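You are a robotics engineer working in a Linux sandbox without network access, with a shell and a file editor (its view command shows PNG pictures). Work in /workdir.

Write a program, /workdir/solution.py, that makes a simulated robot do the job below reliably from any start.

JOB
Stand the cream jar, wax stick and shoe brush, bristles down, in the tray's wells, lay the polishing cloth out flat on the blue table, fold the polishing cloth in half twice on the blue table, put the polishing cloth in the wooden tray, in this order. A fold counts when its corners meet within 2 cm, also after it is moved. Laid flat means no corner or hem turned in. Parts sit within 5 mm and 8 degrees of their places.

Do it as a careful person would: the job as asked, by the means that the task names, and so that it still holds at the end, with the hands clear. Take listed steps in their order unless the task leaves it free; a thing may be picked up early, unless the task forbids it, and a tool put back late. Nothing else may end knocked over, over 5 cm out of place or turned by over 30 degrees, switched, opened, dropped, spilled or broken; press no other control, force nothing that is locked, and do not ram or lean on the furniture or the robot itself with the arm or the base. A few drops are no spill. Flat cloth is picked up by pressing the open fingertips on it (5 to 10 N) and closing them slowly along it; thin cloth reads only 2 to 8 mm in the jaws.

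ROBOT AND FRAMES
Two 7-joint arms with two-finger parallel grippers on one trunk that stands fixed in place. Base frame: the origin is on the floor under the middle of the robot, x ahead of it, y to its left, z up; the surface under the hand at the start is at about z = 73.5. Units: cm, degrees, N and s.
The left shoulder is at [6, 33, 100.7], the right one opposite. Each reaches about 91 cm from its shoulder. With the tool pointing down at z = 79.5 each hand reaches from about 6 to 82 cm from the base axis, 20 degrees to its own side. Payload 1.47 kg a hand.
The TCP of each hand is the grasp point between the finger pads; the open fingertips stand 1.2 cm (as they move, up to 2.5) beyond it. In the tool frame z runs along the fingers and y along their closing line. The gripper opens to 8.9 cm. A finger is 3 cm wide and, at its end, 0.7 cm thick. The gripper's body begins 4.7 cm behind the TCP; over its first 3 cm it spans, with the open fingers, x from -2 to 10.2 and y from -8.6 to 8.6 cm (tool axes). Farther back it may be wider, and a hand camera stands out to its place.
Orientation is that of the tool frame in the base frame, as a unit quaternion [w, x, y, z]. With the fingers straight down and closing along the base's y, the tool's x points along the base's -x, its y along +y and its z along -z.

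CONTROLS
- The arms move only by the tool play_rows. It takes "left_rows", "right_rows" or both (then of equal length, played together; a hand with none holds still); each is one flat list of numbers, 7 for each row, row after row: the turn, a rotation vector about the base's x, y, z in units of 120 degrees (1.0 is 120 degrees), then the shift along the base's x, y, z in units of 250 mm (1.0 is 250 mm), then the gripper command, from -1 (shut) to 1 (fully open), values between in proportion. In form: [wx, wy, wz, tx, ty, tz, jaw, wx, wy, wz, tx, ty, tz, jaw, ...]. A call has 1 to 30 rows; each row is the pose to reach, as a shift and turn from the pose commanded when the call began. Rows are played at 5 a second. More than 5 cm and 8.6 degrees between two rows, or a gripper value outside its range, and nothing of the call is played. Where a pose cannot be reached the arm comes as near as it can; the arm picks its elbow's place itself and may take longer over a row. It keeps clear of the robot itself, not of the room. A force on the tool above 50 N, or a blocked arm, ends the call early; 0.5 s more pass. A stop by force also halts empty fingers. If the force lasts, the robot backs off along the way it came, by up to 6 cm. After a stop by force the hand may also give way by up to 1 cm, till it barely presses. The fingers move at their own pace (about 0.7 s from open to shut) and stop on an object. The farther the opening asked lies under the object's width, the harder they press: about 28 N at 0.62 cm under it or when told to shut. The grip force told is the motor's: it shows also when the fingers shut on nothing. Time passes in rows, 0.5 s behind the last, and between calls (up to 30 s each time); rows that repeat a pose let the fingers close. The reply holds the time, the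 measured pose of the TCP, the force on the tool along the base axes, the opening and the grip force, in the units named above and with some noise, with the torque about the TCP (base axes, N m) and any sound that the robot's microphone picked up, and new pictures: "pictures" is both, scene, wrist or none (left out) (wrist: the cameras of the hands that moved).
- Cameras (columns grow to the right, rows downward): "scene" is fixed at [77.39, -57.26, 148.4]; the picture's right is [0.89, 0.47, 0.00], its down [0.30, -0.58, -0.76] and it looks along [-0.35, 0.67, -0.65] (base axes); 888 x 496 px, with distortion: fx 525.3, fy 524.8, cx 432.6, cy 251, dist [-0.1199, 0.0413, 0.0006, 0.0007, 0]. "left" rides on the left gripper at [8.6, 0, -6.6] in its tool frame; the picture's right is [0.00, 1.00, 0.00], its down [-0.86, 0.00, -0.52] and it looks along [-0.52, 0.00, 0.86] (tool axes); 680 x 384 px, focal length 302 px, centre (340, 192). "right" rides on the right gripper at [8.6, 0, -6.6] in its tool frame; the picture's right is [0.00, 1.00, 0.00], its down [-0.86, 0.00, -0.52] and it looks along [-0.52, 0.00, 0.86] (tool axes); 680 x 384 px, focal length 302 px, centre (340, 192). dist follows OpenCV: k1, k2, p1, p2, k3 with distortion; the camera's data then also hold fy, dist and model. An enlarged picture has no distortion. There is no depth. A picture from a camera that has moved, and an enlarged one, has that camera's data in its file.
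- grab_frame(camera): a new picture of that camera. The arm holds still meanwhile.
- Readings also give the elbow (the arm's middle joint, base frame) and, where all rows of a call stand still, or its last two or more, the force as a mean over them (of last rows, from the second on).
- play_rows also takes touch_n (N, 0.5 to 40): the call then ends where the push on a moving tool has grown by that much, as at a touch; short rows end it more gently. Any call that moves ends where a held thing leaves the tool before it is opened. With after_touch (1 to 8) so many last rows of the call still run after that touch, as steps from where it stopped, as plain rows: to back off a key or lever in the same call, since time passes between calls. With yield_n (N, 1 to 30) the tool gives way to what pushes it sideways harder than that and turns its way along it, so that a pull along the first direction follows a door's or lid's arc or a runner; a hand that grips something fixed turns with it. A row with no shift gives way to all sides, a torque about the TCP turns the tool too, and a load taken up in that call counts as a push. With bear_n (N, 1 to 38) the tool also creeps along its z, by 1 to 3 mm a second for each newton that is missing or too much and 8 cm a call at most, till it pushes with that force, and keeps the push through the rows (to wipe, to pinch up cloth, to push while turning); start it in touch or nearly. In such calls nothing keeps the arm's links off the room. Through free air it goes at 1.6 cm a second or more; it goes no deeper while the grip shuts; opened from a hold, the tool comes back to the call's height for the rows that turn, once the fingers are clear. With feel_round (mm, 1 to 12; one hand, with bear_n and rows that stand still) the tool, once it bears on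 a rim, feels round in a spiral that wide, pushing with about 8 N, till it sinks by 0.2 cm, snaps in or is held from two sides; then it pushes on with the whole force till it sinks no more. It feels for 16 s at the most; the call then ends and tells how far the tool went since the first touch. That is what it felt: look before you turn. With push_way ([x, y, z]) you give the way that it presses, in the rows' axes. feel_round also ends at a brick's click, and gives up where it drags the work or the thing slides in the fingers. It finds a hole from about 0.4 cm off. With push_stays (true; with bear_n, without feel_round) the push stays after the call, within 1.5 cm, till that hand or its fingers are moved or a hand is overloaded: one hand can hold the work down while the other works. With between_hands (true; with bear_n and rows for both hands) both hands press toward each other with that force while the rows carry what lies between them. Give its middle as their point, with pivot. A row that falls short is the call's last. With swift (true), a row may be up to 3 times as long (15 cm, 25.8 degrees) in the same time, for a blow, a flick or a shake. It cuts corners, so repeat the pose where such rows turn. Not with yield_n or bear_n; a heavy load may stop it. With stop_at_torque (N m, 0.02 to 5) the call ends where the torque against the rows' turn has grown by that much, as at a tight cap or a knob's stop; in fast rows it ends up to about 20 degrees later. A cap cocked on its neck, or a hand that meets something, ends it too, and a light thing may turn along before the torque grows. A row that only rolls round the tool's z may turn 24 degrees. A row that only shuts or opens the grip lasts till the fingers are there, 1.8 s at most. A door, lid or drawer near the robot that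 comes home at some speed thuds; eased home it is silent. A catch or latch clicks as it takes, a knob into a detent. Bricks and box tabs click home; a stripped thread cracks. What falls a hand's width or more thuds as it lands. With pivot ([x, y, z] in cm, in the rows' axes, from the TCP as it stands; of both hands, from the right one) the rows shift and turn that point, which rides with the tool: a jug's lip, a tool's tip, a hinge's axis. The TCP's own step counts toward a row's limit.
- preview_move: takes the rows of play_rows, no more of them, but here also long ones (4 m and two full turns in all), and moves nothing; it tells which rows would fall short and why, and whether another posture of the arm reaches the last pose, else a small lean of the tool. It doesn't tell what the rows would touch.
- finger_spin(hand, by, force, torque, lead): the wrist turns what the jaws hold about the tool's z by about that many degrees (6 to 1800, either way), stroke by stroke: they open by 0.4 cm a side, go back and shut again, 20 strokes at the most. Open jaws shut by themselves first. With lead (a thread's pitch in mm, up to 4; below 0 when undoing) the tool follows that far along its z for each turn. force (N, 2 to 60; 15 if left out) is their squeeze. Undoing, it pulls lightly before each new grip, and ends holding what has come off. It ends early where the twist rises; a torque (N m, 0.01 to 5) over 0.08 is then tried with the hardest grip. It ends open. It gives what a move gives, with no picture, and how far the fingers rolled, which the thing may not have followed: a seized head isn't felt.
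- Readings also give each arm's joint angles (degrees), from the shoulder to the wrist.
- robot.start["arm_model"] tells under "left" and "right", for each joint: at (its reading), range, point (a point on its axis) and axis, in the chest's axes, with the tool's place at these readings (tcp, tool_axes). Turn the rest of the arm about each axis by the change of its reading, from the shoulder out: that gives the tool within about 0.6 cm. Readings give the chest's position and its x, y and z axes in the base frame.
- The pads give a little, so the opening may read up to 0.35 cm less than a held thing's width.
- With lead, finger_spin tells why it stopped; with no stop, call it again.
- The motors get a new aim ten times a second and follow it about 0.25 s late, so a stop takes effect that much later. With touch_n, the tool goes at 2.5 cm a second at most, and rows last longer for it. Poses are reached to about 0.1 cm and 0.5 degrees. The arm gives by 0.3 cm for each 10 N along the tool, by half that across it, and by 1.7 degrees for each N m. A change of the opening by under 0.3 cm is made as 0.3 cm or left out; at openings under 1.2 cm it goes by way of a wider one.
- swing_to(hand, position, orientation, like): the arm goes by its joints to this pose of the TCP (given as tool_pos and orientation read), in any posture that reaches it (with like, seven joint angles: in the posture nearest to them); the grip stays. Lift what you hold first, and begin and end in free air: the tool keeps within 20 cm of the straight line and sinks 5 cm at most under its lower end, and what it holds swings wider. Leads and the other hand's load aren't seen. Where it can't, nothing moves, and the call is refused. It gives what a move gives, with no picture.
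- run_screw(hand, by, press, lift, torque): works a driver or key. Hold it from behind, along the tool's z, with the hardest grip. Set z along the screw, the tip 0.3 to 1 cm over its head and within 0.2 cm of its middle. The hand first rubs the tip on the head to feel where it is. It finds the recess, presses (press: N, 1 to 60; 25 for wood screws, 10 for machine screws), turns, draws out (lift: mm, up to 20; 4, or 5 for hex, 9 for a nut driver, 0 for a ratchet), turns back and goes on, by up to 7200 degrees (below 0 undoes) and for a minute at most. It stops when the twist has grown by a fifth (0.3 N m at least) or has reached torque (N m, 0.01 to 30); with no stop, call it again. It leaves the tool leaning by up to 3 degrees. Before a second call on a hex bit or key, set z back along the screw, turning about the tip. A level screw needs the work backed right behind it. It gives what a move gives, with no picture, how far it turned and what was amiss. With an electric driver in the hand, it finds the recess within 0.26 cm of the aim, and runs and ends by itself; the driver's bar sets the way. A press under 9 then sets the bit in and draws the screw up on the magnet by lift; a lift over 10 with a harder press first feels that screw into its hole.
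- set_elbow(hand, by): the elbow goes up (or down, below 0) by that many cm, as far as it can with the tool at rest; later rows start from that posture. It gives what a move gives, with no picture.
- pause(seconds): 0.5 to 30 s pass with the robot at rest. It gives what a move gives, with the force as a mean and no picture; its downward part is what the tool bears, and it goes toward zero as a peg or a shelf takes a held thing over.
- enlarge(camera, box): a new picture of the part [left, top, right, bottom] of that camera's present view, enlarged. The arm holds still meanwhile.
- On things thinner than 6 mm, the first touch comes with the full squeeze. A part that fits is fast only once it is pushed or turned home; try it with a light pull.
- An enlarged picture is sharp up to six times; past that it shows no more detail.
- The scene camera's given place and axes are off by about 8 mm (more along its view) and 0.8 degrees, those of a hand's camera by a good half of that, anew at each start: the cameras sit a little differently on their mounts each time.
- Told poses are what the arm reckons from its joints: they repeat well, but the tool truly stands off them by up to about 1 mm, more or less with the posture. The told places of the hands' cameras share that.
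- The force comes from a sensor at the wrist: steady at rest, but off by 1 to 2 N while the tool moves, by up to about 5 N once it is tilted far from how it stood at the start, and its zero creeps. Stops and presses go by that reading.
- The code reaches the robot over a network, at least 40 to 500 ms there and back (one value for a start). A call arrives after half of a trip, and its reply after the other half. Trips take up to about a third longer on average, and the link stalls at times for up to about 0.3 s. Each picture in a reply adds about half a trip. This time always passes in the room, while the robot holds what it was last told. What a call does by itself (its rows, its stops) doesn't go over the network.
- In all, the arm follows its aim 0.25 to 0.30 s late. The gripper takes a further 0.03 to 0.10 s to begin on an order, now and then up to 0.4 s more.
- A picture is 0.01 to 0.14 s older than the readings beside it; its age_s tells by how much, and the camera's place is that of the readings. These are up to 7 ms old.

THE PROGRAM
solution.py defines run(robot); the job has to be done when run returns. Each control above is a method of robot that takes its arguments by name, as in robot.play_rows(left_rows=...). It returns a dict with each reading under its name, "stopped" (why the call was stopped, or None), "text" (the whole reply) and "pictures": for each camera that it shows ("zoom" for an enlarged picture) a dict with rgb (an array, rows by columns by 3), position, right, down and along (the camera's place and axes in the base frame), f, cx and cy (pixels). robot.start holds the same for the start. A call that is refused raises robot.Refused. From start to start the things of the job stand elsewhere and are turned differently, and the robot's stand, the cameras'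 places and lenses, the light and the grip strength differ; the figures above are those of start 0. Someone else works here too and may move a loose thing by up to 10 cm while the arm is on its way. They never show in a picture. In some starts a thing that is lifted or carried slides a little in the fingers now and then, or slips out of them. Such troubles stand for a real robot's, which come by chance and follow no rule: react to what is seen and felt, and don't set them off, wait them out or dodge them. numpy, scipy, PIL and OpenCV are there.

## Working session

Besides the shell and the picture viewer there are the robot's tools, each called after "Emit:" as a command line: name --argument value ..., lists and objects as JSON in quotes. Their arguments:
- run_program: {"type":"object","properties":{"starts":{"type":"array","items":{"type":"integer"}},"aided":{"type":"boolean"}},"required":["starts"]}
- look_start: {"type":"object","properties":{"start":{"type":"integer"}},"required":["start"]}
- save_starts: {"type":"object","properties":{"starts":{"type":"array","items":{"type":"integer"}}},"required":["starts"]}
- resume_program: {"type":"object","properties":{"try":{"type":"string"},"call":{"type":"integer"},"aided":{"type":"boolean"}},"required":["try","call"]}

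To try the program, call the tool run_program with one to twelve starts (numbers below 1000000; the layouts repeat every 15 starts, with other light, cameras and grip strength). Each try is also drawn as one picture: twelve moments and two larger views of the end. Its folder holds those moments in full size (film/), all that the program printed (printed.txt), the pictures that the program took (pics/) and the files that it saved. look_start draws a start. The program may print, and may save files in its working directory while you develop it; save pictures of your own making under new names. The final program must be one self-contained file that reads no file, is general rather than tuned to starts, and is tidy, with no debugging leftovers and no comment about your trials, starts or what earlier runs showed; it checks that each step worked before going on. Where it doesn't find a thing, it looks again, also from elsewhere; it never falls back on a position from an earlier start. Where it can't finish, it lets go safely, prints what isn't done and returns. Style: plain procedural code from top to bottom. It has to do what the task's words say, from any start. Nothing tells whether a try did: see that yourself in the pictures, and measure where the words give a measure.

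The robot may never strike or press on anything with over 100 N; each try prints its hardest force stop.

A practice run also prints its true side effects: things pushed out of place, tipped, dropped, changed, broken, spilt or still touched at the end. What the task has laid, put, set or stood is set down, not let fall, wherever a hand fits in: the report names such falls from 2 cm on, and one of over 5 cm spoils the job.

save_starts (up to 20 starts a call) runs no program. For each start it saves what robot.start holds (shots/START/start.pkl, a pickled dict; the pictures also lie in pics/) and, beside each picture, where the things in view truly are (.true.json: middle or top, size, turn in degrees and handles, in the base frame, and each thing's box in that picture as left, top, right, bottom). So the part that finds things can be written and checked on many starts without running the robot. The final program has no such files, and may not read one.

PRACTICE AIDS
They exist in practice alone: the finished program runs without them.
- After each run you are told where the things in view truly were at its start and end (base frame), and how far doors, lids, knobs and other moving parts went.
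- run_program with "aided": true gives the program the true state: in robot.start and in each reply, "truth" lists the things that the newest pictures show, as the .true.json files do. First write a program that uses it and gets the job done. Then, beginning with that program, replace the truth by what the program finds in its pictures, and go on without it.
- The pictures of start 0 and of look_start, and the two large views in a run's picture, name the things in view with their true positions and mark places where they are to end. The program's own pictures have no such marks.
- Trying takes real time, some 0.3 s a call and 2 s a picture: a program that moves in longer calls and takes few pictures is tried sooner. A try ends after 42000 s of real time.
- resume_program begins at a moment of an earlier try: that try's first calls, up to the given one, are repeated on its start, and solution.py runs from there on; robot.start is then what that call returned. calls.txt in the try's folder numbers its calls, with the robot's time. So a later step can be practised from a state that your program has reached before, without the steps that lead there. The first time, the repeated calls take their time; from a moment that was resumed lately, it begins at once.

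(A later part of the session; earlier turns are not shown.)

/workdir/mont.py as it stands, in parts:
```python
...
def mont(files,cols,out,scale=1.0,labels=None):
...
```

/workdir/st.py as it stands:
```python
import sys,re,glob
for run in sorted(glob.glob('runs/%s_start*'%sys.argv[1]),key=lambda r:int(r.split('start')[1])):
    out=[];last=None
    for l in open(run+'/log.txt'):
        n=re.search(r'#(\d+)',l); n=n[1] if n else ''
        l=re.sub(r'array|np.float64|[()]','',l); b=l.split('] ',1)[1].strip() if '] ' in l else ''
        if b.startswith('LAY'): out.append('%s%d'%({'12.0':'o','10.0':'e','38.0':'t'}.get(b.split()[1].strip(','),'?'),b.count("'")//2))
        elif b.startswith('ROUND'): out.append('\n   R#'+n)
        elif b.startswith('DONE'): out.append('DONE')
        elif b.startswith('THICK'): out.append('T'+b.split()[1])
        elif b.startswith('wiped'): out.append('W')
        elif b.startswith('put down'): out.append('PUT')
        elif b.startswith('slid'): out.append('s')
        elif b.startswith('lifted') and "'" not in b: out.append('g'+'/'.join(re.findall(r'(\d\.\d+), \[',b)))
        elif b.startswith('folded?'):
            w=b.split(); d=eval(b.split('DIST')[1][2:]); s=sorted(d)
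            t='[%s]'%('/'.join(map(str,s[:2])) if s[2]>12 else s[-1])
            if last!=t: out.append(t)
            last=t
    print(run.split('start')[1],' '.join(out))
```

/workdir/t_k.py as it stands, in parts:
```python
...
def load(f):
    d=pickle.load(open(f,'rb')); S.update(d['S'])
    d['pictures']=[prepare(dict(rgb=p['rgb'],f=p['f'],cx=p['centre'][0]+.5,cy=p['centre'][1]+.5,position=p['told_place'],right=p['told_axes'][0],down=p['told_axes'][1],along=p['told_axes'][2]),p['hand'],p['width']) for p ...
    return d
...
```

```bash
cd /workdir && python3 st.py 080; python3 st.py 062; ls runs | sed 's/_start.*//' | uniq -c | tr '\n' ' '; cat lg.sh seg.sh; diff -r old/src079 src; diff -r old/src068 old/src079
```

```text
30 
   R#75 e2 e2 e2 t2 e2 [0.2/0.3] s [0.2/0.5] g0.24/0.28 [1.2] s [1.7] s [1.4] s T0.44 g0.0/0.4 [1.2] s T0.45 g0.32/0.48 s [1.1] T0.33 g0.4/0.4 DONE 
   R#387 e2 e2 e2 t2 e2 t2 e2 t2 e2 e2 t2 W t2 e2 t2 [1.9/6.2] s [2.0/5.9] g0.24/0.16 [2.4/6.1] 
   R#730 e2 t2 e2 e2 t2 e2 e2 t2 e2 e2 W t2 e2 t2 W e2 [0.9/1.6] s [1.1/1.6] g0.24/0.16 [1.6/1.6]
31 
   R#88 e2 e2 e2 t2 e2 [0.2/0.4] s [0.3/0.4] g0.23/0.27 [1.0] s [0.9] T0.4 g0.34/0.42 [1.0] s [0.9] T0.4 g0.42/0.42 [1.0] DONE 
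   R#326 e2 e2 e2 e2 t2 e2 [0.2/0.7] s [0.3/0.6] g0.19/0.27 [1.8] s [2.1] T0.39 g0.3/0.42 [2.5] s [2.4] s [2.3] T0.43 g0.3/0.42 [2.1] s [2.3] T0.38 g0.34/0.42 [2.0] 
   R#628 o1 t2 e2 t2 e2 [0.2/0.7] s [0.2/0.6] g0.23/0.19 [0.9/1.8]
32 
   R#89 o1 t2 PUT e2 e2 e2 e2 e2 e2 PUT e2 PUT e2 e2 e2 e2 t2 e1 e2 t2 e2 e2 t2 W e2 e2 t2 W e2 [0.6/1.5] s [0.6/1.6] g0.27/0.21 [1.3/1.5] 
   R#688 e2 t2 e2 t2 [0.7/1.6] s [0.7/1.5] g0.27/0.21 [0.8/1.5] 
   R#812 e2 t2 W e2 e2 t2 [1.1/1.4] s [1.2/1.3] g0.27/0.21 [0.9/1.4]
33 
   R#97 e2 e2 e2 t2 e2 W e2 PUT PUT [12.4] 
   R#267 o1 e2 e2 e1 e2 t2 e2 t2 e2 W e2 t2 e2 e2 t2 PUT PUT [8.8] 
   R#607 o1 e2 e2 e2 e2 e2 e2 e2 e2 e2 e2 t2 e2 e2 t2 e2 t2 e2 t2 e2 PUT PUT [9.4]
34 
   R#76 e2 e2 t2 [0.4/0.5] s [0.3/0.4] g0.28/0.24 [0.8] s T0.42 g0.4/0.4 [0.6] DONE 
   R#234 o1 PUT o1 PUT e2 t2 e2 e2 t2 e2 t2 e2 e2 t2 e2 e2 e2 e2 t2 W e2 e2 t2 W e2 t2 e2 t2 e2 t2 e2
35 
   R#76 e2 t2 t2 e2 e2 t2 e2 t2 t2 e2 t2 e2 e2 t2 W t2 e2 e2 e2 [0.2/1.4] s [0.2/1.3] g0.27/0.27 [0.7] s [1.3] s T0.42 g0.32/0.36 [1.5] s [1.6] T0.44 g0.36/0.44 [1.3] s [1.5] T0.41 g0.36/0.44 [1.3] 
   R#623 o1 t2 e2 t2 [0.7/1.2] s [0.7/1.3] g0.24/0.27 [1.0] s [1.8] s [1.2] T0.5 g0.41/0.41 [0.8] DONE 
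   R#811 e2 e2 e2 t2 e2 t2 t2 W e2 e2 t2 W e2 [0.7/1.9] s g0.27/0.27 [1.4] s [1.6] s [1.3] T0.43 g0.27/0.27 [1.2] s [1.0] T0.43 g0.53/0.53 [1.2] DONE
36 
37 
   R#75 e2 e2 e2 t2 e2 t2 e2 t2 W e2 [0.9/1.3] s [0.8/1.3] 
   R#292 e2 t2 W t2 e2 t2 [0.9/2.3] s [0.7/2.3] g0.2/0.28 [2.6] s s [2.7] T0.38 g0.2/0.25 [2.0] s s s T0.41 g0.15/0.4 [1.9] s T0.42 g0.2/0.25 
   R#607 o1 e2 e2 e2 e2 e2 e2 W e2 e2 t2 W e2 [0.4/0.6] s [0.3/0.6]
41 
   R#75 e2 e2 e2 t2 [0.4/2.3] s [0.7/2.4] g0.2/0.2 [1.8/2.3] 
   R#216 e2 t2 e2 t2 e2 e2 o1 e2 e1 e2 e2 e2 e2 e2 o1 e2 e2 e2 e2 t2 W e2 e2 t2 e2 e2 t2 e2 e2
42 
   R#75 e2 e2 t2 e2 [0.2/0.5] s [0.2/0.6] g0.22/0.22 [21.2] 
   R#206 e2 e2 t2 e2 t2 W e2 [0.9/0.9] s [0.8/1.0] g0.29/0.29 [1.0] s s [1.1] T0.39 g0.32/0.36 [1.8] s T0.41 g0.32/0.4 [1.4] s [1.5] s [1.4] T0.38 g0.4/0.5 [0.9] DONE 
   R#541 e2 e2 e2 o1 e2 e2 t2 e2 t2 [0.7/1.7] s [0.6/2.0] g0.25/0.22 [16.7] s [16.6] T0.31 g0.36/0.4 [16.5] s [16.4] T0.33 g0.32/0.4 [16.5] s T0.31 g0.32/0.4
43 
   R#75 e2 o1 o1 e2 e2 t2 e2 [0.6/0.7] s g0.11/0.25 [0.4/0.6] 
   R#255 e2 e2 e2 e2 t2 e2 t2 t2 e2 [0.3/1.0] s g0.25/0.25 [2.0] s [2.2] T0.41 g0.32/0.4 [1.8] s s T0.45 g0.4/0.4 [1.7] DONE 
   R#589 e2 e2 e2 e2 e2 e2 e2 e2 t2
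44 
   R#97 e2 e2 e2 t2 e2 e2 [0.5/0.8] s [0.4/0.7] g0.3/0.3 [1.2] s s [1.1] T0.42 g0.44/0.44 [0.9] DONE 
   R#336 e2 t2 e2 t2 [0.5/0.6] s [0.5/0.7] g0.3/0.22 [2.1] s T0.45 g0.3/0.44 [2.0] s [1.9] s T0.44 g0.18/0.41 [2.0] s T0.42 g0.41/0.41 [1.7] DONE 
   R#606 e1 e2 t2 e2 t2 e2 e2 W
15 o1 e2 t2 [0.4/2.6] s [0.7/2.5] s [0.4/2.5] g0.29/0.29 [2.4] s s [0.9] g0.38/0.38 [0.7]
16 o1 e2 t2 [0.3/0.5] s [0.5/0.7] g0.25/0.29 [1.4] s [1.5] s [1.4] g0.4/0.4 [1.5]
17 o1 t2 e2 t2 [0.4/0.5] s [0.4/0.6] g0.28/0.25 [1.1] s [1.3] g0.45/0.39 [0.9]
18 e2 e2 t2 e2 t2 [0.7/0.7] s [0.5/0.6] g1.15/0.29 [0.7/2.8] g0.35/0.96 [0.8/2.1] g0.38/1.15 [0.8/1.7] s [0.7/1.2] g0.06/1.15 [0.7/1.7] g0.35/0.93 [0.8/1.6]
19 e2 e2 e2 e2 t2 e2 W t2 [0.4/1.1] s [0.5/1.0] g0.32/0.27 [1.8] s [2.0] g0.41/0.41 [1.6]
20 e2 t2 [0.8/0.8] s [0.8/1.1] g0.29/0.24 [1.1] s [1.3] g0.43/0.36 [2.9] s [2.3] g0.36/0.36 [2.5] g0.24/0.41 [1.7] s [1.8] g0.43/0.41 [1.5]
21 e2 t2 [0.1/0.3] s g0.2/0.28 [1.2] s g0.32/0.41 g0.48/0.41
22 e2 e2 PUT PUT e1 e2 t2 [0.3/0.5] s g0.24/0.2 [18.7] s [18.6] g0.4/0.4 [18.5]
23 o1 e2 e2 e2 e2 t2 [0.6/0.6] s [0.6/0.7] g0.24/0.27 [0.9] s [1.0] s [0.8] g0.41/0.48 [0.7]
24 e2 e2 t2 W e2 [0.3/1.0] s [0.5/1.0] g0.28/0.28 [2.4] s [2.7] g0.44/0.44 [2.2]
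25 o1 e2 t2 [0.5/1.0] s [0.6/0.9] g0.19/0.29 [1.0] s [1.4] g0.38/0.93 [1.6] g0.38/0.96 [1.4] s [1.7] g0.38/0.35 s g0.38/0.32 [1.6]
29 o1 e2 e2 e2 PUT e2 t2 PUT e2 t2 e2 e2 [1.0/6.1] s [0.8/7.5] g0.32/0.16 [0.8/7.6] g0.32/0.16 [0.9/8.0] s [0.9/7.9] g0.28/0.2 [15.6] s [15.5] s g0.4/0.4 [16.0]
      1 002       1 003       3 004       4 005       4 007       8 008       5 009       1 010       1 011       1 012       1 013       1 014       1 015       6 016       1 017       6 018       1 019       8 020       1 021       1 022       1 023       1 024       1 025       1 026       1 027       1 028       1 029       1 030       1 031       1 032       1 033       1 034       1 035       1 036       1 037       1 038       1 039       1 040       1 041       1 042       1 043       1 044       1 045       1 046       1 047       1 048       1 049       1 050       1 051       1 052       1 053       1 054       1 055       1 056       1 057       1 058       1 059       1 060       1 061      12 062       1 063       1 064       1 065       1 066       1 067       1 068       8 069       3 070       1 071       1 072       1 073       1 074       1 075       1 076       1 077       1 078       1 079      12 080 #!/bin/bash
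sed 's/array//g; s/np.float64//g; s/[()]//g; s/  */ /g; s/\[ /[/g; s/ ,/,/g' runs/$1/log.txt | cut -c1-${2:-260}
./lg.sh $1 ${4:-200} | awk -F'#' -v lo=$2 -v hi=$3 '{split($2,a,"]"); if (a[1]>=lo && a[1]<=hi) print}' | grep -v "hardest press" | sed 's/out of reach, approached as far as the arm can//; s/^\[[0-9/]* //'
diff -r old/src079/e_spread.py src/e_spread.py
5c5
< EMPTY, ONE_LAYER, TWO_LAYERS, WEDGED = 0.1, 0.17, 0.37, 0.9
---
> EMPTY, ONE_LAYER, TWO_LAYERS, NEARLY_SHUT, WEDGED = 0.1, 0.17, 0.37, 0.7, 0.9
110c110,111
<     rub(dict.fromkeys(grasps, push), np.linspace(PINCH_WIDTH, 0.0, 8))
---
>     rub(dict.fromkeys(grasps, push), np.linspace(PINCH_WIDTH, NEARLY_SHUT, 7))
>     set_jaws(dict.fromkeys(grasps, 0.0), wait=1)
diff -r old/src079/f_fold.py src/f_fold.py
201c201,202
<                                 (0.0, tip[0] - S["edge"] + 0.3), (0.0, 0.0)] for hand, tip in tips.items()})
---
>                                 (0.0, tip[0] - S["edge"] + 0.3), (0.0, NEARLY_SHUT)] for hand, tip in tips.items()})
>         set_jaws(dict.fromkeys(HANDS, 0.0), wait=1)
246a248,262
> 
> 
> def corner_thickness(line, end):
>     """Feel how thick the jutting cloth is just inside its open corner, against the bare table beside it."""
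>     side, heights = line[np.abs(line[:, 0] - end[0] - 2.0) < 0.5, 1].max(), []
>     for y in (side + 3.0, side):
>         press = edge_pose("left", at_height((max(end[0] + 1.6, S["edge"] + 0.2), y), 0.0), EDGE_TILT, EDGE_WIDTH)
>         go("left", shifted(press, 3.0 * UP), step=2.0, settle=0)
>         come_down({"left": press})
>         h0 = tcp("left")[2] - press[0][2]  #DBG
>         set_jaws({"left": EDGE_WIDTH}, wait=8, bear_n=3.0)
>         heights.append(tcp("left")[2])
>         note('PROBE', h0, tcp("left") - press[0], force("left"), [max(end[0] + 1.6, S["edge"] + 0.2), y]); snap('probe')  #DBG
>         go("left", shifted(press, 3.0 * UP), step=1.0, settle=0)
>     return heights[1] - heights[0]
diff -r old/src079/y_main.py src/y_main.py
35a36
>         note('THICK', corner_thickness(at_edge[0], at_edge[1]["left"]))  #DBG
53c54
<     for _ in range(4):
---
>     for _ in range(3):
64a66
>                 note('DONE', dists()); continue  #DBG
diff -r old/src068/a_core.py old/src079/a_core.py
24c24
< FULL_OPEN = 8.89
---
> FULL_OPEN, PINCH_WIDTH = 8.89, 4.0
153a154,157
> 
> 
> def hand_points(hand_pose, width=PINCH_WIDTH):
>     return in_base(np.vstack([finger_points(width), body_points(width)]), hand_pose)
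diff -r old/src068/b_vision.py old/src079/b_vision.py
231,240c231,238
< def near_edge(pictures):
<     """The x of the table's near edge, as exactly as these pictures show it."""
<     x, ys = S["table"][0][0], np.arange(S["table"][0][1] + 3, S["table"][1][1] - 3, 0.5)
<     for reach in (14, 3):
<         points, spots = np.stack(np.broadcast_arrays(x, ys, S["z"]), -1), []
<         for picture in pictures:
<             found, _, strength = find_edges(picture, points, np.array([0.0, 1.0, 0.0]), reach)
<             spots += list(on_level(picture, found[strength > 0.5], 0.0)[:, 0])
<         x = np.median(spots) if len(spots) > 20 else x
<     note('near edge', x, len(spots))  #DBG
---
> def edge_near(picture, x, ys):
>     """The x of the edge that runs along these ys near this x, at the height of the table."""
>     for reach in (18, 5):
>         points = np.stack(np.broadcast_arrays(x, ys, S["z"]), -1)
>         found, _, strength = find_edges(picture, points, np.array([0.0, 1.0, 0.0]), reach)
>         spots = on_level(picture, found[strength > 0.5], 0.0)
>         x = np.median(spots[:, 0]) if len(spots) > len(ys) / 4 else x
>     note('edge', x, len(spots), len(ys))  #DBG
273a272,281
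> def tilt_of(frame):
>     return float(np.degrees(np.arccos(np.clip(frame[1][2, 2], -1, 1))))
> 
> 
> def tipped(name, middle, heading, tilt):
>     """The frame of the thing with its middle here, tipped by so much about its x axis, which has this heading."""
>     axes = about(UP, heading) @ about((1, 0, 0), tilt)
>     return middle - axes[:, 2] * THINGS[name]["height"] / 2, axes
> 
> 
286,290c294,298
<     """The thing's visible edges, as points and directions, and the pixels that should have its colour."""
<     covered, edges, masks = np.zeros_like(picture["clear"]), [], []
<     for part in THINGS[name]["parts"]:
<         body = placed(np.maximum(part, [-9, -9, hidden]), frame)
<         points, tangents = silhouette(picture, body)
---
>     """The thing's visible edges, as points and directions, and the pixels of each of its two parts."""
>     bodies = [placed(np.maximum(part, [-9, -9, hidden]), frame) for part in THINGS[name]["parts"]]
>     covered, edges, masks = np.zeros_like(picture["clear"]), [], [None, None]
>     for k in (0, 1) if (picture["told_place"] - middle_of(name, frame)) @ frame[1][:, 2] > 0 else (1, 0):
>         points, tangents = silhouette(picture, bodies[k])
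292,294c300,302
<         masks.append(hull_mask(picture, body) & ~covered & picture["clear"])
<         covered |= hull_mask(picture, body, grow=1)
<     return *np.hsplit(np.vstack(edges), 2), masks[THINGS[name]["tinted"]]
---
>         masks[k] = hull_mask(picture, bodies[k]) & ~covered & picture["clear"]
>         covered |= hull_mask(picture, bodies[k], grow=1)
>     return *np.hsplit(np.vstack(edges), 2), masks
297c305
< def agreement(name, picture, frame, hidden=0.0):
---
> def agreement(name, picture, frame, hidden=0.0, colourless=0.15):
299,300c307,308
<     points, tangents, tinted = appearance(name, picture, frame, hidden)
<     middle, pixels = middle_of(name, frame), project(picture, points)
---
>     points, tangents, masks = appearance(name, picture, frame, hidden)
>     middle, pixels, tinted = middle_of(name, frame), project(picture, points), masks[THINGS[name]["tinted"]]
309c317
<     return (np.mean(shares) + np.mean(shares[:(len(shares) + 1) // 3])) / 2 * min(1.0, 0.15 + coloured / 0.5)
---
>     return (np.mean(shares) + np.mean(shares[:(len(shares) + 1) // 3])) / 2 * min(1.0, colourless + coloured / 0.5)
338,339c346,348
< def fit_standing(name, pictures, frame, slacks=(0.3, 0.9), hidden=0.0):
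<     turns = [UP] if name == "shoe brush" else []
---
> def fit_resting(name, pictures, frame, slacks=(0.3, 0.9), hidden=0.0):
>     """Slide and turn the thing on what it rests on till its outline fits; also tells how well."""
>     turns = [UP] * (name == "shoe brush" or tilt_of(frame) > 5) + [frame[1][:, 0]] * (5 < tilt_of(frame) < 75)
358,359c367,380
< def standing_guesses(name, picture):
<     """Frames at which the thing may stand on the table, by its colour and the outline of its top."""
---
> def ground(points):
>     """The height over the table of the top on which a thing rests at these points."""
>     return np.where(over_bay(points), TRAY_FLOOR, TRAY_HEIGHT * over_tray(points, 0.5))
> 
> 
> def red_spots(picture, height):
>     """Where the largest red patches over the table are, if they lie at this height."""
>     _, _, stats, middles = cv2.connectedComponentsWithStats(colours(picture)["red"].astype(np.uint8))
>     spots = [on_level(picture, middles[i], height) for i in np.argsort(-stats[1:, 4]) + 1 if stats[i, 4] >= 8]
>     return [spot for spot in spots if over_table(spot, np.array([0, 4]))][:6]
> 
> 
> def standing_guesses(name, picture, level):
>     """Frames at which the thing may stand on a top of this level, by its colour and the outline of its own top."""
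361d381
<     mask = colours(picture)[thing["colour"]]
363,366c383,384
<         count, _, stats, middles = cv2.connectedComponentsWithStats(mask.astype(np.uint8))
<         spots = [on_level(picture, middles[i], 1.8) for i in range(1, count) if stats[i, 4] >= 8]
<         return [(at_height(spot, 0), np.eye(3)) for spot in spots if over_table(spot, np.array([0, 4]))][:6]
<     grid = map_points(S["table"][0] - 10, S["table"][1] + 10, cell, thing["height"] - 0.2)
---
>         return [(at_height(spot, level), np.eye(3)) for spot in red_spots(picture, level + 1.8) if ground(spot) == level]
>     grid = map_points(S["table"][0] - 10, S["table"][1] + 10, cell, level + thing["height"] - 0.2)
368,369c386
<     level = cv2.GaussianBlur(sample(picture["log"], pixels), (0, 0), 0.8)
<     down, across = np.gradient(level, axis=(0, 1))
---
>     down, across = np.gradient(cv2.GaussianBlur(sample(picture["log"], pixels), (0, 0), 0.8), axis=(0, 1))
372c389
<     inside = sample(mask, pixels)
---
>     inside = sample(colours(picture)[thing["colour"]], pixels)
384c401
<     score = np.max(scores, 0) * (over_table(grid, np.array([-1, 5])) & ~over_tray(grid))
---
>     score = np.max(scores, 0) * (over_table(grid, np.array([-1, 5])) & (ground(grid) == level))
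387c404,434
<     return [(at_height(grid[peak], 0), about(UP, turns[np.argmax([s[peak] for s in scores])])) for peak in peaks]
---
>     return [(at_height(grid[peak], level), about(UP, turns[np.argmax([s[peak] for s in scores])])) for peak in peaks]
> 
> 
> def fallen_guesses(name, picture):
>     """Frames at which the thing may have come to rest after it slipped out of the fingers."""
>     guesses = [guess for level in (0.0, TRAY_FLOOR, TRAY_HEIGHT) for guess in standing_guesses(name, picture, level)
>                if length(guess[0] - on_tray(WELLS[name])) > 0.8]
>     headings = range(0, 360, 30)
>     if name == "cream jar":
>         guesses += [tipped(name, foot + 2.2 * UP, heading, 90.0) for foot, _ in guesses for heading in headings[:6]]
>         guesses += [tipped(name, on_tray(WELLS[name], 3.4), heading, 42.0) for heading in headings]
>     if name == "wax stick":
>         guesses += [tipped(name, at_height(spot[:2] + way(heading - 90.0), ground(spot) + 1.1), heading, 90.0)
< truncated lines 240-640 >
...e_in(name, frames[name], pictures)
>         if not near:
346,353c363,371
<         hand, hold, spot = picked
<         if spot is None:
<             put_in_well(hand, name, hold, pictures)
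<         else:
<             put_on_table(hand, name, hold, spot, pictures)
<         let_go(hand, THINGS[name]["width"] + 1.4)
<         if spot is None and stands_in_well(name, [take_picture(hand)]):
<             S["stood"].append(name)
---
>         hand, frame, grasp, direct = near
>         S["touched"].add(name)
>         hold = grip_thing(hand, name, frame, grasp)
>         felt = hold and direct and put_in_well(hand, name, hold, pictures) and holds(hand)
>         if hold and holds(hand) and not felt:
>             put_on_table(hand, name, hold, pictures)
>         over_well = length((tcp(hand) - well_frame(name)[0])[:2]) < 3.0
>         let_go(hand)
>         if over_well and stands_in_well(name, take_picture(hand), felt):
diff -r old/src068/e_spread.py old/src079/e_spread.py
5d4
< PINCH_WIDTH = 4.0
9,15d7
< def lane():
<     """The y of the middle of the free table beside the tray."""
<     (_, right), (_, left) = S["table"]
<     sides = on_tray(rectangle((0, 0), TRAY_SIZE))[:, 1]
<     return (right + sides.min()) / 2 if sides.min() - right > left - sides.max() else (left + sides.max()) / 2
< 
< 
32d23
<     S["edge"] = near_edge(pictures)
62,65d52
< 
< 
< def hand_points(hand_pose, width=PINCH_WIDTH):
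<     return in_base(np.vstack([finger_points(width), body_points(width)]), hand_pose)
diff -r old/src068/f_fold.py old/src079/f_fold.py
13c13
< HANDS_APART, SLIDE_WIDTH, EDGE_WIDTH, EDGE_TILT, OVERHANG, INSIDE_EDGE = 11.4, 8.0, 4.5, 19.0, 2.0, 1.0
---
> HANDS_APART, SLIDE_WIDTH, EDGE_WIDTH, EDGE_TILT, OVERHANG, BITE = 11.4, 8.0, 4.5, 19.0, 1.35, 2.35
33c33
<     note('folded?', times, short, long, area(line), dists())  #DBG
---
>     note('folded?', times, short, long, area(line), dists()); zooms(line)  #DBG
36a37,44
> def zooms(line):  #DBG
>     if S.get('zoomed') == S['calls']: return  #DBG
>     Z = []  #DBG
>     for p in S['pictures']:  #DBG
>         u = project(p, np.c_[line, np.full(len(line), S['z'] + 0.5)]); a, b = np.maximum(u.min(0) - 12, 0), np.minimum(u.max(0) + 12, [679, 383])  #DBG
>         try: Z.append(S['robot'].enlarge(camera=p['hand'], box=[int(v) for v in (*a, *b)])['pictures']['zoom'])  #DBG
>         except S['robot'].Refused: pass  #DBG
>     S['zoomed'] = S['calls']; dump('see', pictures=S['pictures'], line=line, truth=cloth_truth(), zooms=[dict(z) for z in Z])  #DBG
42c50
< def laying_paths(stations, goal, forward, gap, headings, lean=(0.0, 0.0)):
---
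> def laying_paths(stations, goal, forward, gap, headings):
46c54
<                             headings[hand], lean - tilt * way(forward)) for back, height, tilt in stations]
---
>                             headings[hand], -tilt * way(forward)) for back, height, tilt in stations]
106,107c114,115
<     """Where the cloth's near end has to jut over the table's edge: as far between the arms as the tray allows."""
<     return np.array([S["edge"] - OVERHANG, np.clip(-3.0, lane() - 10.0, lane() + 10.0)])
---
>     """Where the cloth's near end is seen to jut over the table's edge: as far between the arms as the tray allows."""
>     return np.array([S["edge"] - OVERHANG - 0.5, np.clip(-3.0, lane() - 11.8, lane() + 11.8)])
110,113c118,119
< def edge_lean():
<     """How the hands lean along the table's edge, so that neither wrist comes too near its shoulder."""
<     y = edge_place()[1]
<     return np.array([0.0, 2.0 * (y - np.clip(y, -3.0, 3.0))])
---
> def slide_to_edge(line, forward, nudge=None):
>     """Press the fingertips on the middle of the folded cloth, and turn and slide it to the table's near edge.
115,123c121,122
< 
< def lies_at_edge(line):
<     near, far = near_and_far(line)
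<     note('at edge?', near, far, angle_of(far - near), S["edge"], lane())  #DBG
<     return (np.abs(near - edge_place()) < [0.55, 1.5]).all() and abs(angle_of(far - near)) < 3.5
< 
< 
< def slide_to_edge(line, forward=0.0):
<     """Press the fingertips on the middle of the folded cloth, and turn and slide it to the table's near edge."""
---
>     With a nudge it goes just so far along x.  Tells whether the cloth was there to be slid.
>     """
125a125
>     goal[0] = goal[0] if nudge is None else middle[0] + nudge
131c131,132
<     height, roomy = tcp("right")[2] - S["z"] - 0.2, [middle[0], np.clip(middle[1], lane() - 7.0, lane() + 7.0)]
---
>     height = tcp("right")[2] - S["z"] - 0.2
>     roomy = [middle[0], np.clip(middle[1], lane() - 7.0, lane() + 7.0)] if abs(turn) > 10 else middle
134c135
<     note('slid', force("right"))  #DBG
---
>     note('slid', force("right"), nudge, turn)  #DBG
138a140,171
> def look_at_end(line):
>     """Bring the hands over the cloth's jutting end; gives the point of that end under each, or None."""
>     near, far = near_and_far(line)
>     note('at edge?', near, far, angle_of(far - near), S["edge"], lane())  #DBG
>     if (np.abs(near - edge_place()) > [0.9, 1.5]).any() or abs(angle_of(far - near)) > 3.5:
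>         return None
>     ys = {hand: near[1] + SIDE[hand] * HANDS_APART / 2 for hand in HANDS}
>     travel({hand: edge_pose(hand, at_height((S["edge"] + 2.5, y), 5.0), 0.0, EDGE_WIDTH) for hand, y in ys.items()},
>            dict.fromkeys(HANDS, EDGE_WIDTH), height=10.0)
>     pictures = {hand: take_picture(hand) for hand in HANDS}
>     dump('end', pictures=list(pictures.values()), line=line, truth=cloth_truth())  #DBG
>     if has_moved(line, pictures["left"]):
>         return None
>     return {hand: np.array([edge_near(pictures[hand], near[0] + 0.5, y + np.arange(-1.5, 1.5, 0.1)), y])
>             for hand, y in ys.items()}
> 
> 
> def bring_to_edge(line, times, forward=0.0):
>     """Slide the folded cloth till its end juts rightly over the edge; gives its outline and that end, or None."""
>     for attempt in range(6):
>         ends = None if forward else look_at_end(line)
>         nudge = ends and S["edge"] - OVERHANG - np.mean([end[0] for end in ends.values()])
>         note('ends', ends, nudge)  #DBG
>         if ends and abs(nudge) < 0.2 + 0.05 * attempt:
>             return line, ends
>         forward = 0.0 if slide_to_edge(line, forward, nudge) else forward
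>         line = see_cloth()
>         if not is_folded(line, times):
>             break
>     return None
> 
> 
141,143c174,175
<     axes = about((0, 1, 0), -tilt) @ tool_axes(SIDE[hand] * 90.0, edge_lean())
<     offset = axes @ [0.0, SIDE[hand] * width / 2, tip_length(width)] - 1.2 * abs(axes[2, 0]) * UP
<     return pose(tip - offset, *heading_and_lean(axes, SIDE[hand] * 90.0))
---
>     turned = SIDE[hand] * 90.0, (tilt, 0.0)
>     return pose(tip - tool_axes(*turned) @ [0.0, SIDE[hand] * width / 2, tip_length(width)], *turned)
147,150c179,185
<     """Take the jaws through these stages of tilt and opening, with the inner fingertips at rest."""
<     steps = np.vstack([np.linspace(a, b, 6)[1:] for a, b in zip(stages, stages[1:])] + [stages[-1]] * 2)
<     S["width"].update(dict.fromkeys(HANDS, stages[-1][1]))
<     play({hand: rows_to(hand, [edge_pose(hand, tip, *step) for step in steps], steps[:, 1]) for hand, tip in tips.items()})
---
>     """Take each hand's jaws through its stages of tilt and opening, with the inner fingertip at rest."""
>     rows = {}
>     for hand, own in stages.items():
>         steps = np.vstack([np.linspace(a, b, 6)[1:] for a, b in zip(own, own[1:])] + [own[-1]] * 2)
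>         rows[hand] = rows_to(hand, [edge_pose(hand, tips[hand], *step) for step in steps], steps[:, 1])
>         S["width"][hand] = own[-1][1]
>     play(rows)
153c188
< def take_at_edge(line, least, most):
---
> def take_at_edge(ends, least, most):
158,161c193
<     near, _ = near_and_far(line)
<     tips = {hand: at_height((S["edge"] + INSIDE_EDGE, near[1] + SIDE[hand] * HANDS_APART / 2), 0.0) for hand in HANDS}
<     if not hover({hand: edge_pose(hand, tips[hand] - 2.0 * UP, 0.0, EDGE_WIDTH) for hand in HANDS}, line, EDGE_WIDTH):
<         return False
---
>     tips = {hand: at_height((max(x + BITE, S["edge"] + 0.7), y), 0.0) for hand, (x, y) in ends.items()}
163c195,196
<     come_down(grasps)
---
>     if not move({hand: [shifted(own, 4.0 * UP)] for hand, own in grasps.items()}, step=1.0, settle=0):
>         come_down(grasps)
165,169c198,202
<     tips = {hand: at_height(tips[hand], tcp(hand)[2] - grasps[hand][0][2]) for hand in HANDS}
<     if max(tip[2] for tip in tips.values()) < S["z"] + 1.4:
<         roll_jaws(tips, [(EDGE_TILT, EDGE_WIDTH), (EDGE_TILT, tips["left"][0] - near[0] - 0.6),
<                          (0.0, INSIDE_EDGE + 0.3), (0.0, 0.0)])
<         note('closed', *[(opening(h), force(h)) for h in grasps])  #DBG
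---
>     if all(length(tcp(hand) - own[0]) < 1.4 for hand, own in grasps.items()):
>         tips = {hand: at_height(tips[hand], tcp(hand)[2] - grasps[hand][0][2]) for hand in HANDS}
>         roll_jaws(tips, {hand: [(EDGE_TILT, EDGE_WIDTH), (EDGE_TILT, tip[0] - ends[hand][0]),
>                                 (0.0, tip[0] - S["edge"] + 0.3), (0.0, 0.0)] for hand, tip in tips.items()})
>         note('closed', *[(opening(h), force(h), S['now'][h + '_grip_force']) for h in grasps])  #DBG
171,172c204,206
<         note('lifted', *[(opening(h), force(h)) for h in grasps])  #DBG
<         if all(least <= opening(hand) < most for hand in HANDS):
---
>         note('lifted', *[(opening(h), force(h), S['now'][h + '_grip_force']) for h in grasps])  #DBG
>         dump('bit', pictures=[take_picture(h) for h in HANDS], truth=cloth_truth(), tips=tips)  #DBG
>         if all(least[hand] <= opening(hand) < most for hand in HANDS):
174c208
<         roll_jaws(tips, [(0.0, 0.0), (0.0, 0.0), (0.0, EDGE_WIDTH)])
---
>         roll_jaws(tips, dict.fromkeys(HANDS, [(0.0, 0.0), (0.0, 0.0), (0.0, EDGE_WIDTH)]))
181c215
<     return laying_paths(stations, goal, forward, HANDS_APART, facing(nearest_turn(forward, 0.0, 180.0)), edge_lean())
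---
>     return laying_paths(stations, goal, forward, HANDS_APART, facing(nearest_turn(forward, 0.0, 180.0)))
198c232
< def second_fold(line):
---
> def second_fold(line, ends):
201,202c235,237
<     held = np.array([S["edge"] + INSIDE_EDGE, near[1]])
<     if not (take_at_edge(line, ONE_LAYER, TWO_LAYERS) and carry_cloth(end_paths(LIFT_END, held), 1.5)):
---
>     held = sum(ends.values()) / 2 + [BITE, 0.0]
>     if not (take_at_edge(ends, {"left": ONE_LAYER, "right": 0.22}, TWO_LAYERS)
>             and carry_cloth(end_paths(LIFT_END, held), 1.5)):
207c242
<     goal, forward = end - (held[0] - near[0] - 0.6) * way(lying), lying + angle_of(far - near)
---
>     goal, forward = end - BITE * way(lying), lying + angle_of(far - near)
218c253
< def stow(line):
---
> def stow(ends):
220,221c255,256
<     held = np.array([S["edge"] + INSIDE_EDGE, near_and_far(line)[0][1]])
<     if not (take_at_edge(line, 0.375, 0.75) and carry_cloth(end_paths(LIFT_SQUARE, held), 2.0)
---
>     if not (take_at_edge(ends, {"left": 0.375, "right": 0.3}, 0.75)
>             and carry_cloth(end_paths(LIFT_SQUARE, sum(ends.values()) / 2 + [BITE, 0.0]), 2.0)
diff -r old/src068/y_main.py old/src079/y_main.py
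4a5,8
> STEPS = [f"stand the {name} in its well" for name in THINGS] + [
>     "lay the cloth out flat", "fold the cloth in half twice", "put the cloth in the tray"]
> 
> 
6,7c10,11
<     S.update(robot=robot, now=robot.start, z=73.5, width=dict.fromkeys(HANDS, FULL_OPEN), frames={}, stood=[],
<              table=None, misses=[], pinched={}, posture={}, doubtful=[],
---
>     S.update(robot=robot, now=robot.start, z=73.5, width=dict.fromkeys(HANDS, FULL_OPEN), table=None, done=0,
>              frames={}, stood=[], touched=set(), misses=[], pinched={}, posture={}, doubtful=[],
11,12c15,27
< def is_stowed(line):
<     return is_folded(line, 2) and over_bay(line, 0.3).mean() > 0.95
---
> def fold_twice(line):
>     """Fold the flat cloth in half twice; gives its outline if that worked, else None."""
>     for _ in range(3):
>         first_fold(line)
>         line = see_cloth()
>         if not is_folded(line, 0):
>             break
>     at_edge = is_folded(line, 1) and bring_to_edge(line, 1)
>     if not at_edge:
>         return None
>     second_fold(*at_edge)
>     line = see_cloth()
>     return line if is_folded(line, 2) else None
15,30c30,42
< def fold_and_stow(line):
<     """Fold the flat cloth twice and put it in the tray; gives how many of these three steps hold."""
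<     for done, step in enumerate((first_fold, second_fold, stow)):
<         forward = 180.0 if step is stow else 0.0
<         for _ in range(7 if done else 3):
<             if done and (forward or not lies_at_edge(line)):
<                 forward = 0.0 if slide_to_edge(line, forward) else forward
<             else:
<                 step(line)
<             line = see_cloth()
<             dump('see', pictures=S['pictures'], line=line, truth=cloth_truth())  #DBG
<             if not is_folded(line, done) or is_stowed(line):
<                 break
<         if not (is_stowed(line) if step is stow else is_folded(line, done + 1)):
<             return done
<     return 3
---
> def put_in_tray(line):
>     """Turn the folded cloth's open end to the table's edge and stow it; tells whether it lies folded in the bay."""
>     for forward in (180.0, 0.0, 0.0):
>         at_edge = bring_to_edge(line, 2, forward)
>         if not at_edge:
>             break
>         stow(at_edge[1])
>         line = see_cloth()
>         if not is_folded(line, 2):
>             break
>         if over_tray(line.mean(0)):
>             return over_bay(line, 0.3).mean() > 0.95
>     return False
33,37c45,46
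< def run(robot):
<     begin(robot)
<     if not survey():
<         print("Not done: the blue table or the tray was not found.")
<         return
---
> def do_steps():
>     """Do the steps in their order, counting those that hold; a cloth that goes wrong is laid out anew."""
40c49,51
<             print("Not done:", name)
---
>             return
>         S["stood"].append(name)
>         S["done"] += 1
42c53,55
<     for _ in range(1):
---
>     for _ in range(4):
>         note('ROUND')  #DBG
>         S["done"] = len(THINGS)
44,47c57,71
<         done = -1 if line is None else fold_and_stow(line)
<         print('done', done, S['now']['t'])  #DBG
<         if done in (-1, 3):
<             break
---
>         if line is None:
>             return
>         S["done"] += 1
>         line = fold_twice(line)
>         if line is not None:
>             S["done"] += 1
>             if put_in_tray(line):
>                 S["done"] += 1
>                 return
> 
> 
> def run(robot):
>     begin(robot)
>     if survey():
>         do_steps()
48a73,75
>     print('t', S['now']['t'])  #DBG
>     for step in STEPS[S["done"]:]:
>         print("Not done:", step)
```

```bash
cd /workdir && ./seg.sh 080_start42 170 208 330 | grep -v "^#[0-9]*\] \(edge\|bare\|tray\|flat\)" | cut -c1-330; ls runs/080_start42 | tr '\n' ' '; cat v7.py mont.py t_k.py
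```

```text
#173] LOOK [[63.8, -23.0, 73.6], [37.4, -10.7, 73.6], [36.9, -10.8, 73.7], [63.6, -23.1, 73.7]], 0.52, 74.7
#173] folded? 1 15.0 30.21 443.22 'DIST', [29.1, 0.5, 29.4, 0.2, 29.5, 29.0]
#173] at edge? [39.65 -4.04] [66.99 -16.9 ] -25.19 33.97 -10.88
#173] ends None None
#178] touched [0.08, 0.01, 0.3 ], 1.8
#179] slid [0.9 -0.9 4.1] None 25.19
#183] LOOK [[61.8, -10.2, 73.6], [33.1, -10.1, 73.4], [32.7, -10.5, 73.7], [61.7, -10.4, 73.7]], 0.53, 74.7
#183] folded? 1 15.0 30.1 442.47 'DIST', [28.7, 0.6, 29.0, 0.2, 29.1, 28.6]
#183] at edge? [32.1 -2.9] [62.2 -2.9] 0.0 33.97 -10.88
#186] ends {'left': [32.32, 2.8 ], 'right': [32.52, -8.6 ]} 0.2
#190] touched [-0.01, -0.02, 0.21], 1.3 [0.02, 0.03, 0.21], 2.0
#190] arms [120.3, 24.2, -56.8, 152.2, 22.1, 6.9, 135.4], [2.4, 18.1, 126.19] [-57.9, -18.9, 117.3, 161.7, 22.3, -0.3, 129.8], [3.7, -20.5, 127.6]
#191] !! stopped in row 17 left hand: the held thing left the tool; the commanded pose is now the measured one
#192] closed 0.22, [1.5, -1.5, 6.2], 24.2 0.22, [-0.3, 1., 0.8], 20.3
#193] lifted 0.22, [0.5, -1.8, 0.3], 24.7 0.22, [0., 1.4, -0.3], 19.8
#196] snap carried [[55.5, -10.1, 73.6], [32.0, 2.1, 73.7], [37.8, -10.1, 87.3], [55.2, -10.3, 73.7]], 0.37, 87.3 [37.83, 2.81, 88.48], 0.22 [37.82, -8.52, 88.42], 0.22
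#196] 'DIST', [26.5, 19.2, 22.1, 0.4, 22.4, 26.3]
#198] far end 55.7 -3.03 [[55.5, -10.1, 73.6], [32.0, 2.1, 73.7], [37.8, -10.1, 87.3], [55.2, -10.3, 73.7]], 0.37, 87.3
#199] snap carried [[55.5, -10.1, 73.6], [40.1, 4.4, 75.3], [53.8, -10.3, 76.1], [55.3, -10.2, 73.7]], 0.28, 76.1 [54.3, 2.69, 77.06], 0.22 [54.21, -8.76, 77.14], 0.22
#199] 'DIST', [21.2, 20.1, 2.8, 0.2, 3.0, 21.1]
#204] unwind left [108.7, -15.2, -60.2, 120.9, -45.7, 53.1, 71.2] [-7.3, -10.2, 22.1, 124.7, -6.8, 34.9, 20.4]
#206] LOOK [[55.5, -10.1, 73.6], [40.1, 4.4, 75.3], [55.0, -10.3, 74.2], [55.3, -10.3, 73.8]], 0.28, 75.6
#206] folded? 2 15.1 17.0 240.58 'DIST', [21.2, 21.0, 0.5, 0.3, 0.8, 21.2]
#206] ROUND
calls.txt d078_spread.pkl d098_spread.pkl d118_spread.pkl d137_spread.pkl d157_flat.pkl d173_see.pkl d183_see.pkl d186_end.pkl d195_bit.pkl d198_far.pkl d206_see.pkl d209_spread.pkl d229_spread.pkl d249_spread.pkl d268_spread.pkl d288_spread.pkl d307_wipe.pkl d319_spread.pkl d339_flat.pkl d355_see.pkl d365_see.pkl d368_end.pkl d377_bit.pkl d380_far.pkl d388_see.pkl d399_see.pkl d402_end.pkl d412_see.pkl d415_end.pkl d434_bit.pkl d439_see.pkl d442_end.pkl d452_see.pkl d455_end.pkl d474_bit.pkl d479_see.pkl d482_end.pkl d492_see.pkl d495_end.pkl d505_see.pkl d508_end.pkl d527_bit.pkl d531_hang.pkl d541_see.pkl d547_spread.pkl d567_spread.pkl d587_spread.pkl d608_spread.pkl d624_spread.pkl d644_spread.pkl d664_spread.pkl d683_spread.pkl d703_spread.pkl d722_flat.pkl d738_see.pkl d748_see.pkl d751_end.pkl d760_bit.pkl d763_far.pkl d771_see.pkl d782_see.pkl d785_end.pkl d804_bit.pkl d809_see.pkl d812_end.pkl d822_see.pkl d825_end.pkl d844_bit.pkl d849_see.pkl d852_end.pkl d862_see.pkl d865_end.pkl d884_bit.pkl d889_see.pkl film film.png log.txt pics printed.txt solution.py state.pkl import sys,glob
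from t_k import *
def top(d,k=0,size=330,span=None):
    line=d['line']; c=(line.min(0)+line.max(0))/2; span=span or (np.ptp(line,axis=0).max()+5)
    g=map_points(c-span/2,c+span/2,span/size,0.3)[:size,:size][::-1,::-1]
    p=d['pictures'][k]
    im=sample(p['rgb'],project(p,g))[...,::-1]
    return np.clip(im*230/np.percentile(im,99),0,255).astype(np.uint8)
if __name__=='__main__':
    ims=[];labs=[]
    for a in sys.argv[3:]:
        run,tag,lo,hi=a.split(':')
        for f in sorted(glob.glob('runs/%s/d*_%s.pkl'%(run,tag)),key=lambda f:int(f.split('/d')[1].split('_')[0])):
            n=int(f.split('/d')[1].split('_')[0])
            if int(lo)<=n<=int(hi):
                d=load(f)
                if d.get('line') is not None: ims.append(top(d,1,int(sys.argv[2]))); labs.append(run[-2:]+' '+f.split('/d')[1][:-4])
    mont(ims,int(sys.argv[1]),'tmp/a.png',1,labs)
import sys,cv2,numpy as np
def mont(files,cols,out,scale=1.0,labels=None):
    ims=[cv2.imread(f) if isinstance(f,str) else f for f in files]
    ims=[cv2.resize(i,None,fx=scale,fy=scale,interpolation=cv2.INTER_AREA) for i in ims]
    h=max(i.shape[0] for i in ims); w=max(i.shape[1] for i in ims)
    rows=(len(ims)+cols-1)//cols
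    M=np.zeros((rows*h,cols*w,3),np.uint8)
    for k,i in enumerate(ims):
        r,c=divmod(k,cols); M[r*h:r*h+i.shape[0],c*w:c*w+i.shape[1]]=i
        l=labels[k] if labels else (files[k][-28:] if isinstance(files[k],str) else str(k))
        cv2.putText(M,l,(c*w+3,r*h+14),0,0.45,(0,0,0),3);cv2.putText(M,l,(c*w+3,r*h+14),0,0.45,(0,255,0),1)
    cv2.imwrite(out,M)
if __name__=='__main__':
    mont(sys.argv[4:],int(sys.argv[2]),sys.argv[1],float(sys.argv[3]))
from t_ov import *
import glob
def load(f):
    d=pickle.load(open(f,'rb')); S.update(d['S'])
    d['pictures']=[prepare(dict(rgb=p['rgb'],f=p['f'],cx=p['centre'][0]+.5,cy=p['centre'][1]+.5,position=p['told_place'],right=p['told_axes'][0],down=p['told_axes'][1],along=p['told_axes'][2]),p['hand'],p['width']) for p in d['pictures']]
    return d
if __name__=='__main__':
  ims=[];labs=[]
  for n in ('shoe brush','cream jar','wax stick'):
    for f in sorted(glob.glob('runs/069_*/d*_fall.pkl')):
        d=load(f)
        if d['name']!=n or 'centre' not in d['truth'] or d['truth']['centre'][2]<70: continue
        c=np.array(d['truth']['centre'])
        ims.append(crop(d['pictures'][0],c,c[None],span=13,size=170)); labs.append(f[9:16]+' %d'%d['truth']['tilt'])
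  mont(ims,8,'tmp/a.png',1,labs)
  print(d['truth'])
```

```bash
cd /workdir && cat > v9.py <<'E'
import sys,glob,pickle,cv2
from mont import mont
ims=[];labs=[]
for f in sys.argv[3:]:
    d=pickle.load(open('runs/'+f+'.pkl','rb'))
    for p in d['pictures']:
        ims.append(p['rgb'][...,::-1].copy()); labs.append(f+' '+p['hand'])
mont(ims,int(sys.argv[1]),'tmp/a.png',float(sys.argv[2]),labs)
E
ls runs/080_*/*far.pkl | tr '\n' ' '; python3 v9.py 4 0.6 080_start42/d198_far 080_start42/d763_far 080_start42/d380_far 080_start42/d195_bit 080_start42/d760_bit 080_start42/d377_bit
```

```text
runs/080_start30/d226_far.pkl runs/080_start31/d231_far.pkl runs/080_start31/d492_far.pkl runs/080_start34/d179_far.pkl runs/080_start35/d1099_far.pkl runs/080_start35/d484_far.pkl runs/080_start35/d743_far.pkl runs/080_start37/d445_far.pkl runs/080_start42/d198_far.pkl runs/080_start42/d380_far.pkl runs/080_start42/d763_far.pkl runs/080_start43/d484_far.pkl runs/080_start44/d268_far.pkl runs/080_start44/d461_far.pkl 
```

View /workdir/tmp/a.png

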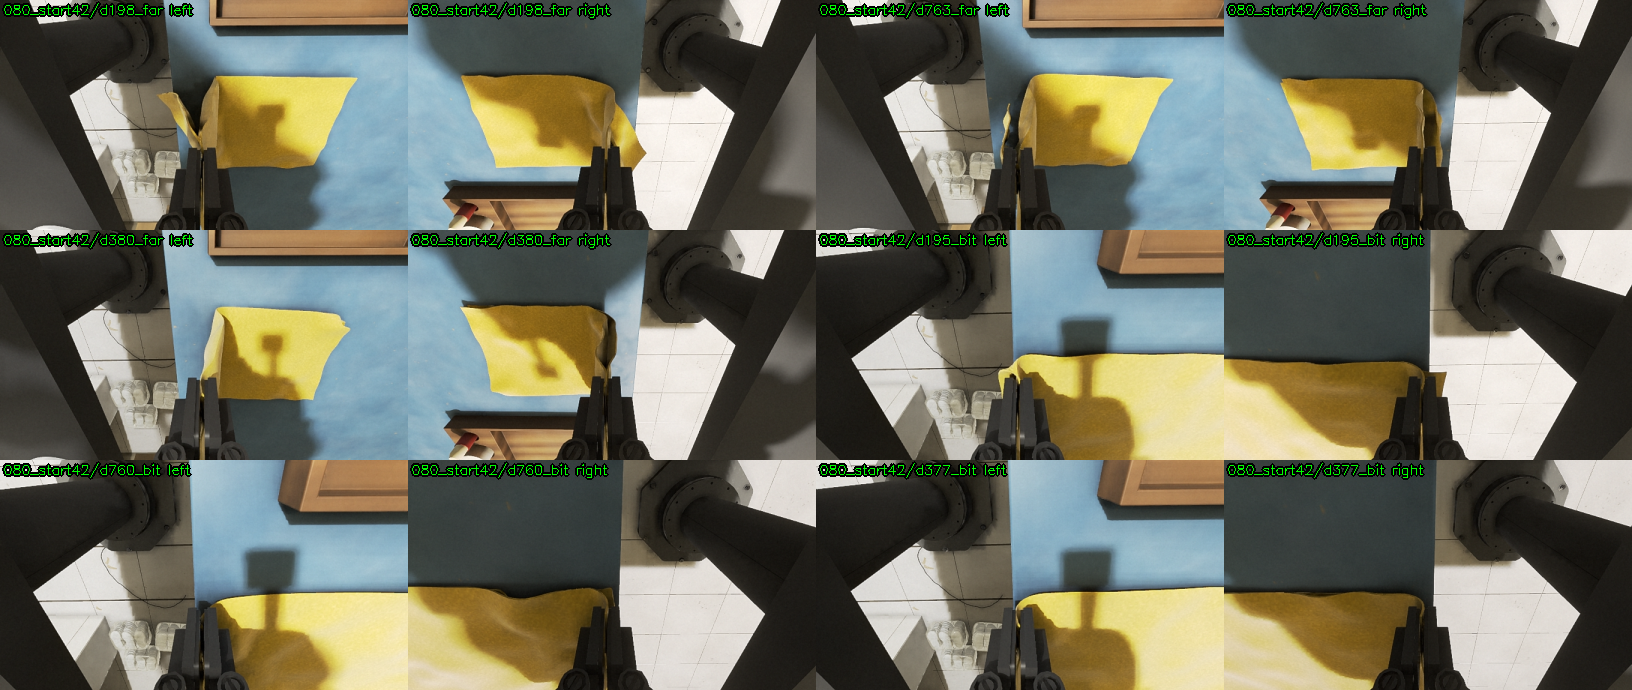

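```bash
cd /workdir && cat > v10.py <<'E'
import sys,glob,pickle,cv2
from t_k import *
ims=[];labs=[]
fs=sorted(glob.glob('runs/%s_*/d*_bit.pkl'%sys.argv[1]),key=lambda f:(f.split('/d')[0],int(f.split('/d')[1].split('_')[0])))
for f in fs:
    d=load(f); c=np.array(d['truth'][0])
    near=c[c[:,0]<40]
    strip=c[:,0].max()>55
    if strip!=(sys.argv[2]=='1'): continue
    p=d['pictures'][1 if strip else 0]
    im=p['rgb'][170:300,260:420,::-1].copy()
    if not strip: im=im[:,::-1].copy()
    ims.append(cv2.resize(im,None,fx=1.6,fy=1.6,interpolation=cv2.INTER_CUBIC)); labs.append(f.split('start')[1][:-8]+' %.2f '%p['width']+' '.join('%.1f'%(z-73.5) for z in near[:,2]))
mont(ims,6,'tmp/a.png',1,labs)
E
python3 v10.py 080 1; cp tmp/a.png tmp/b.png; python3 v10.py 080 2
```

```text
(no output)
```

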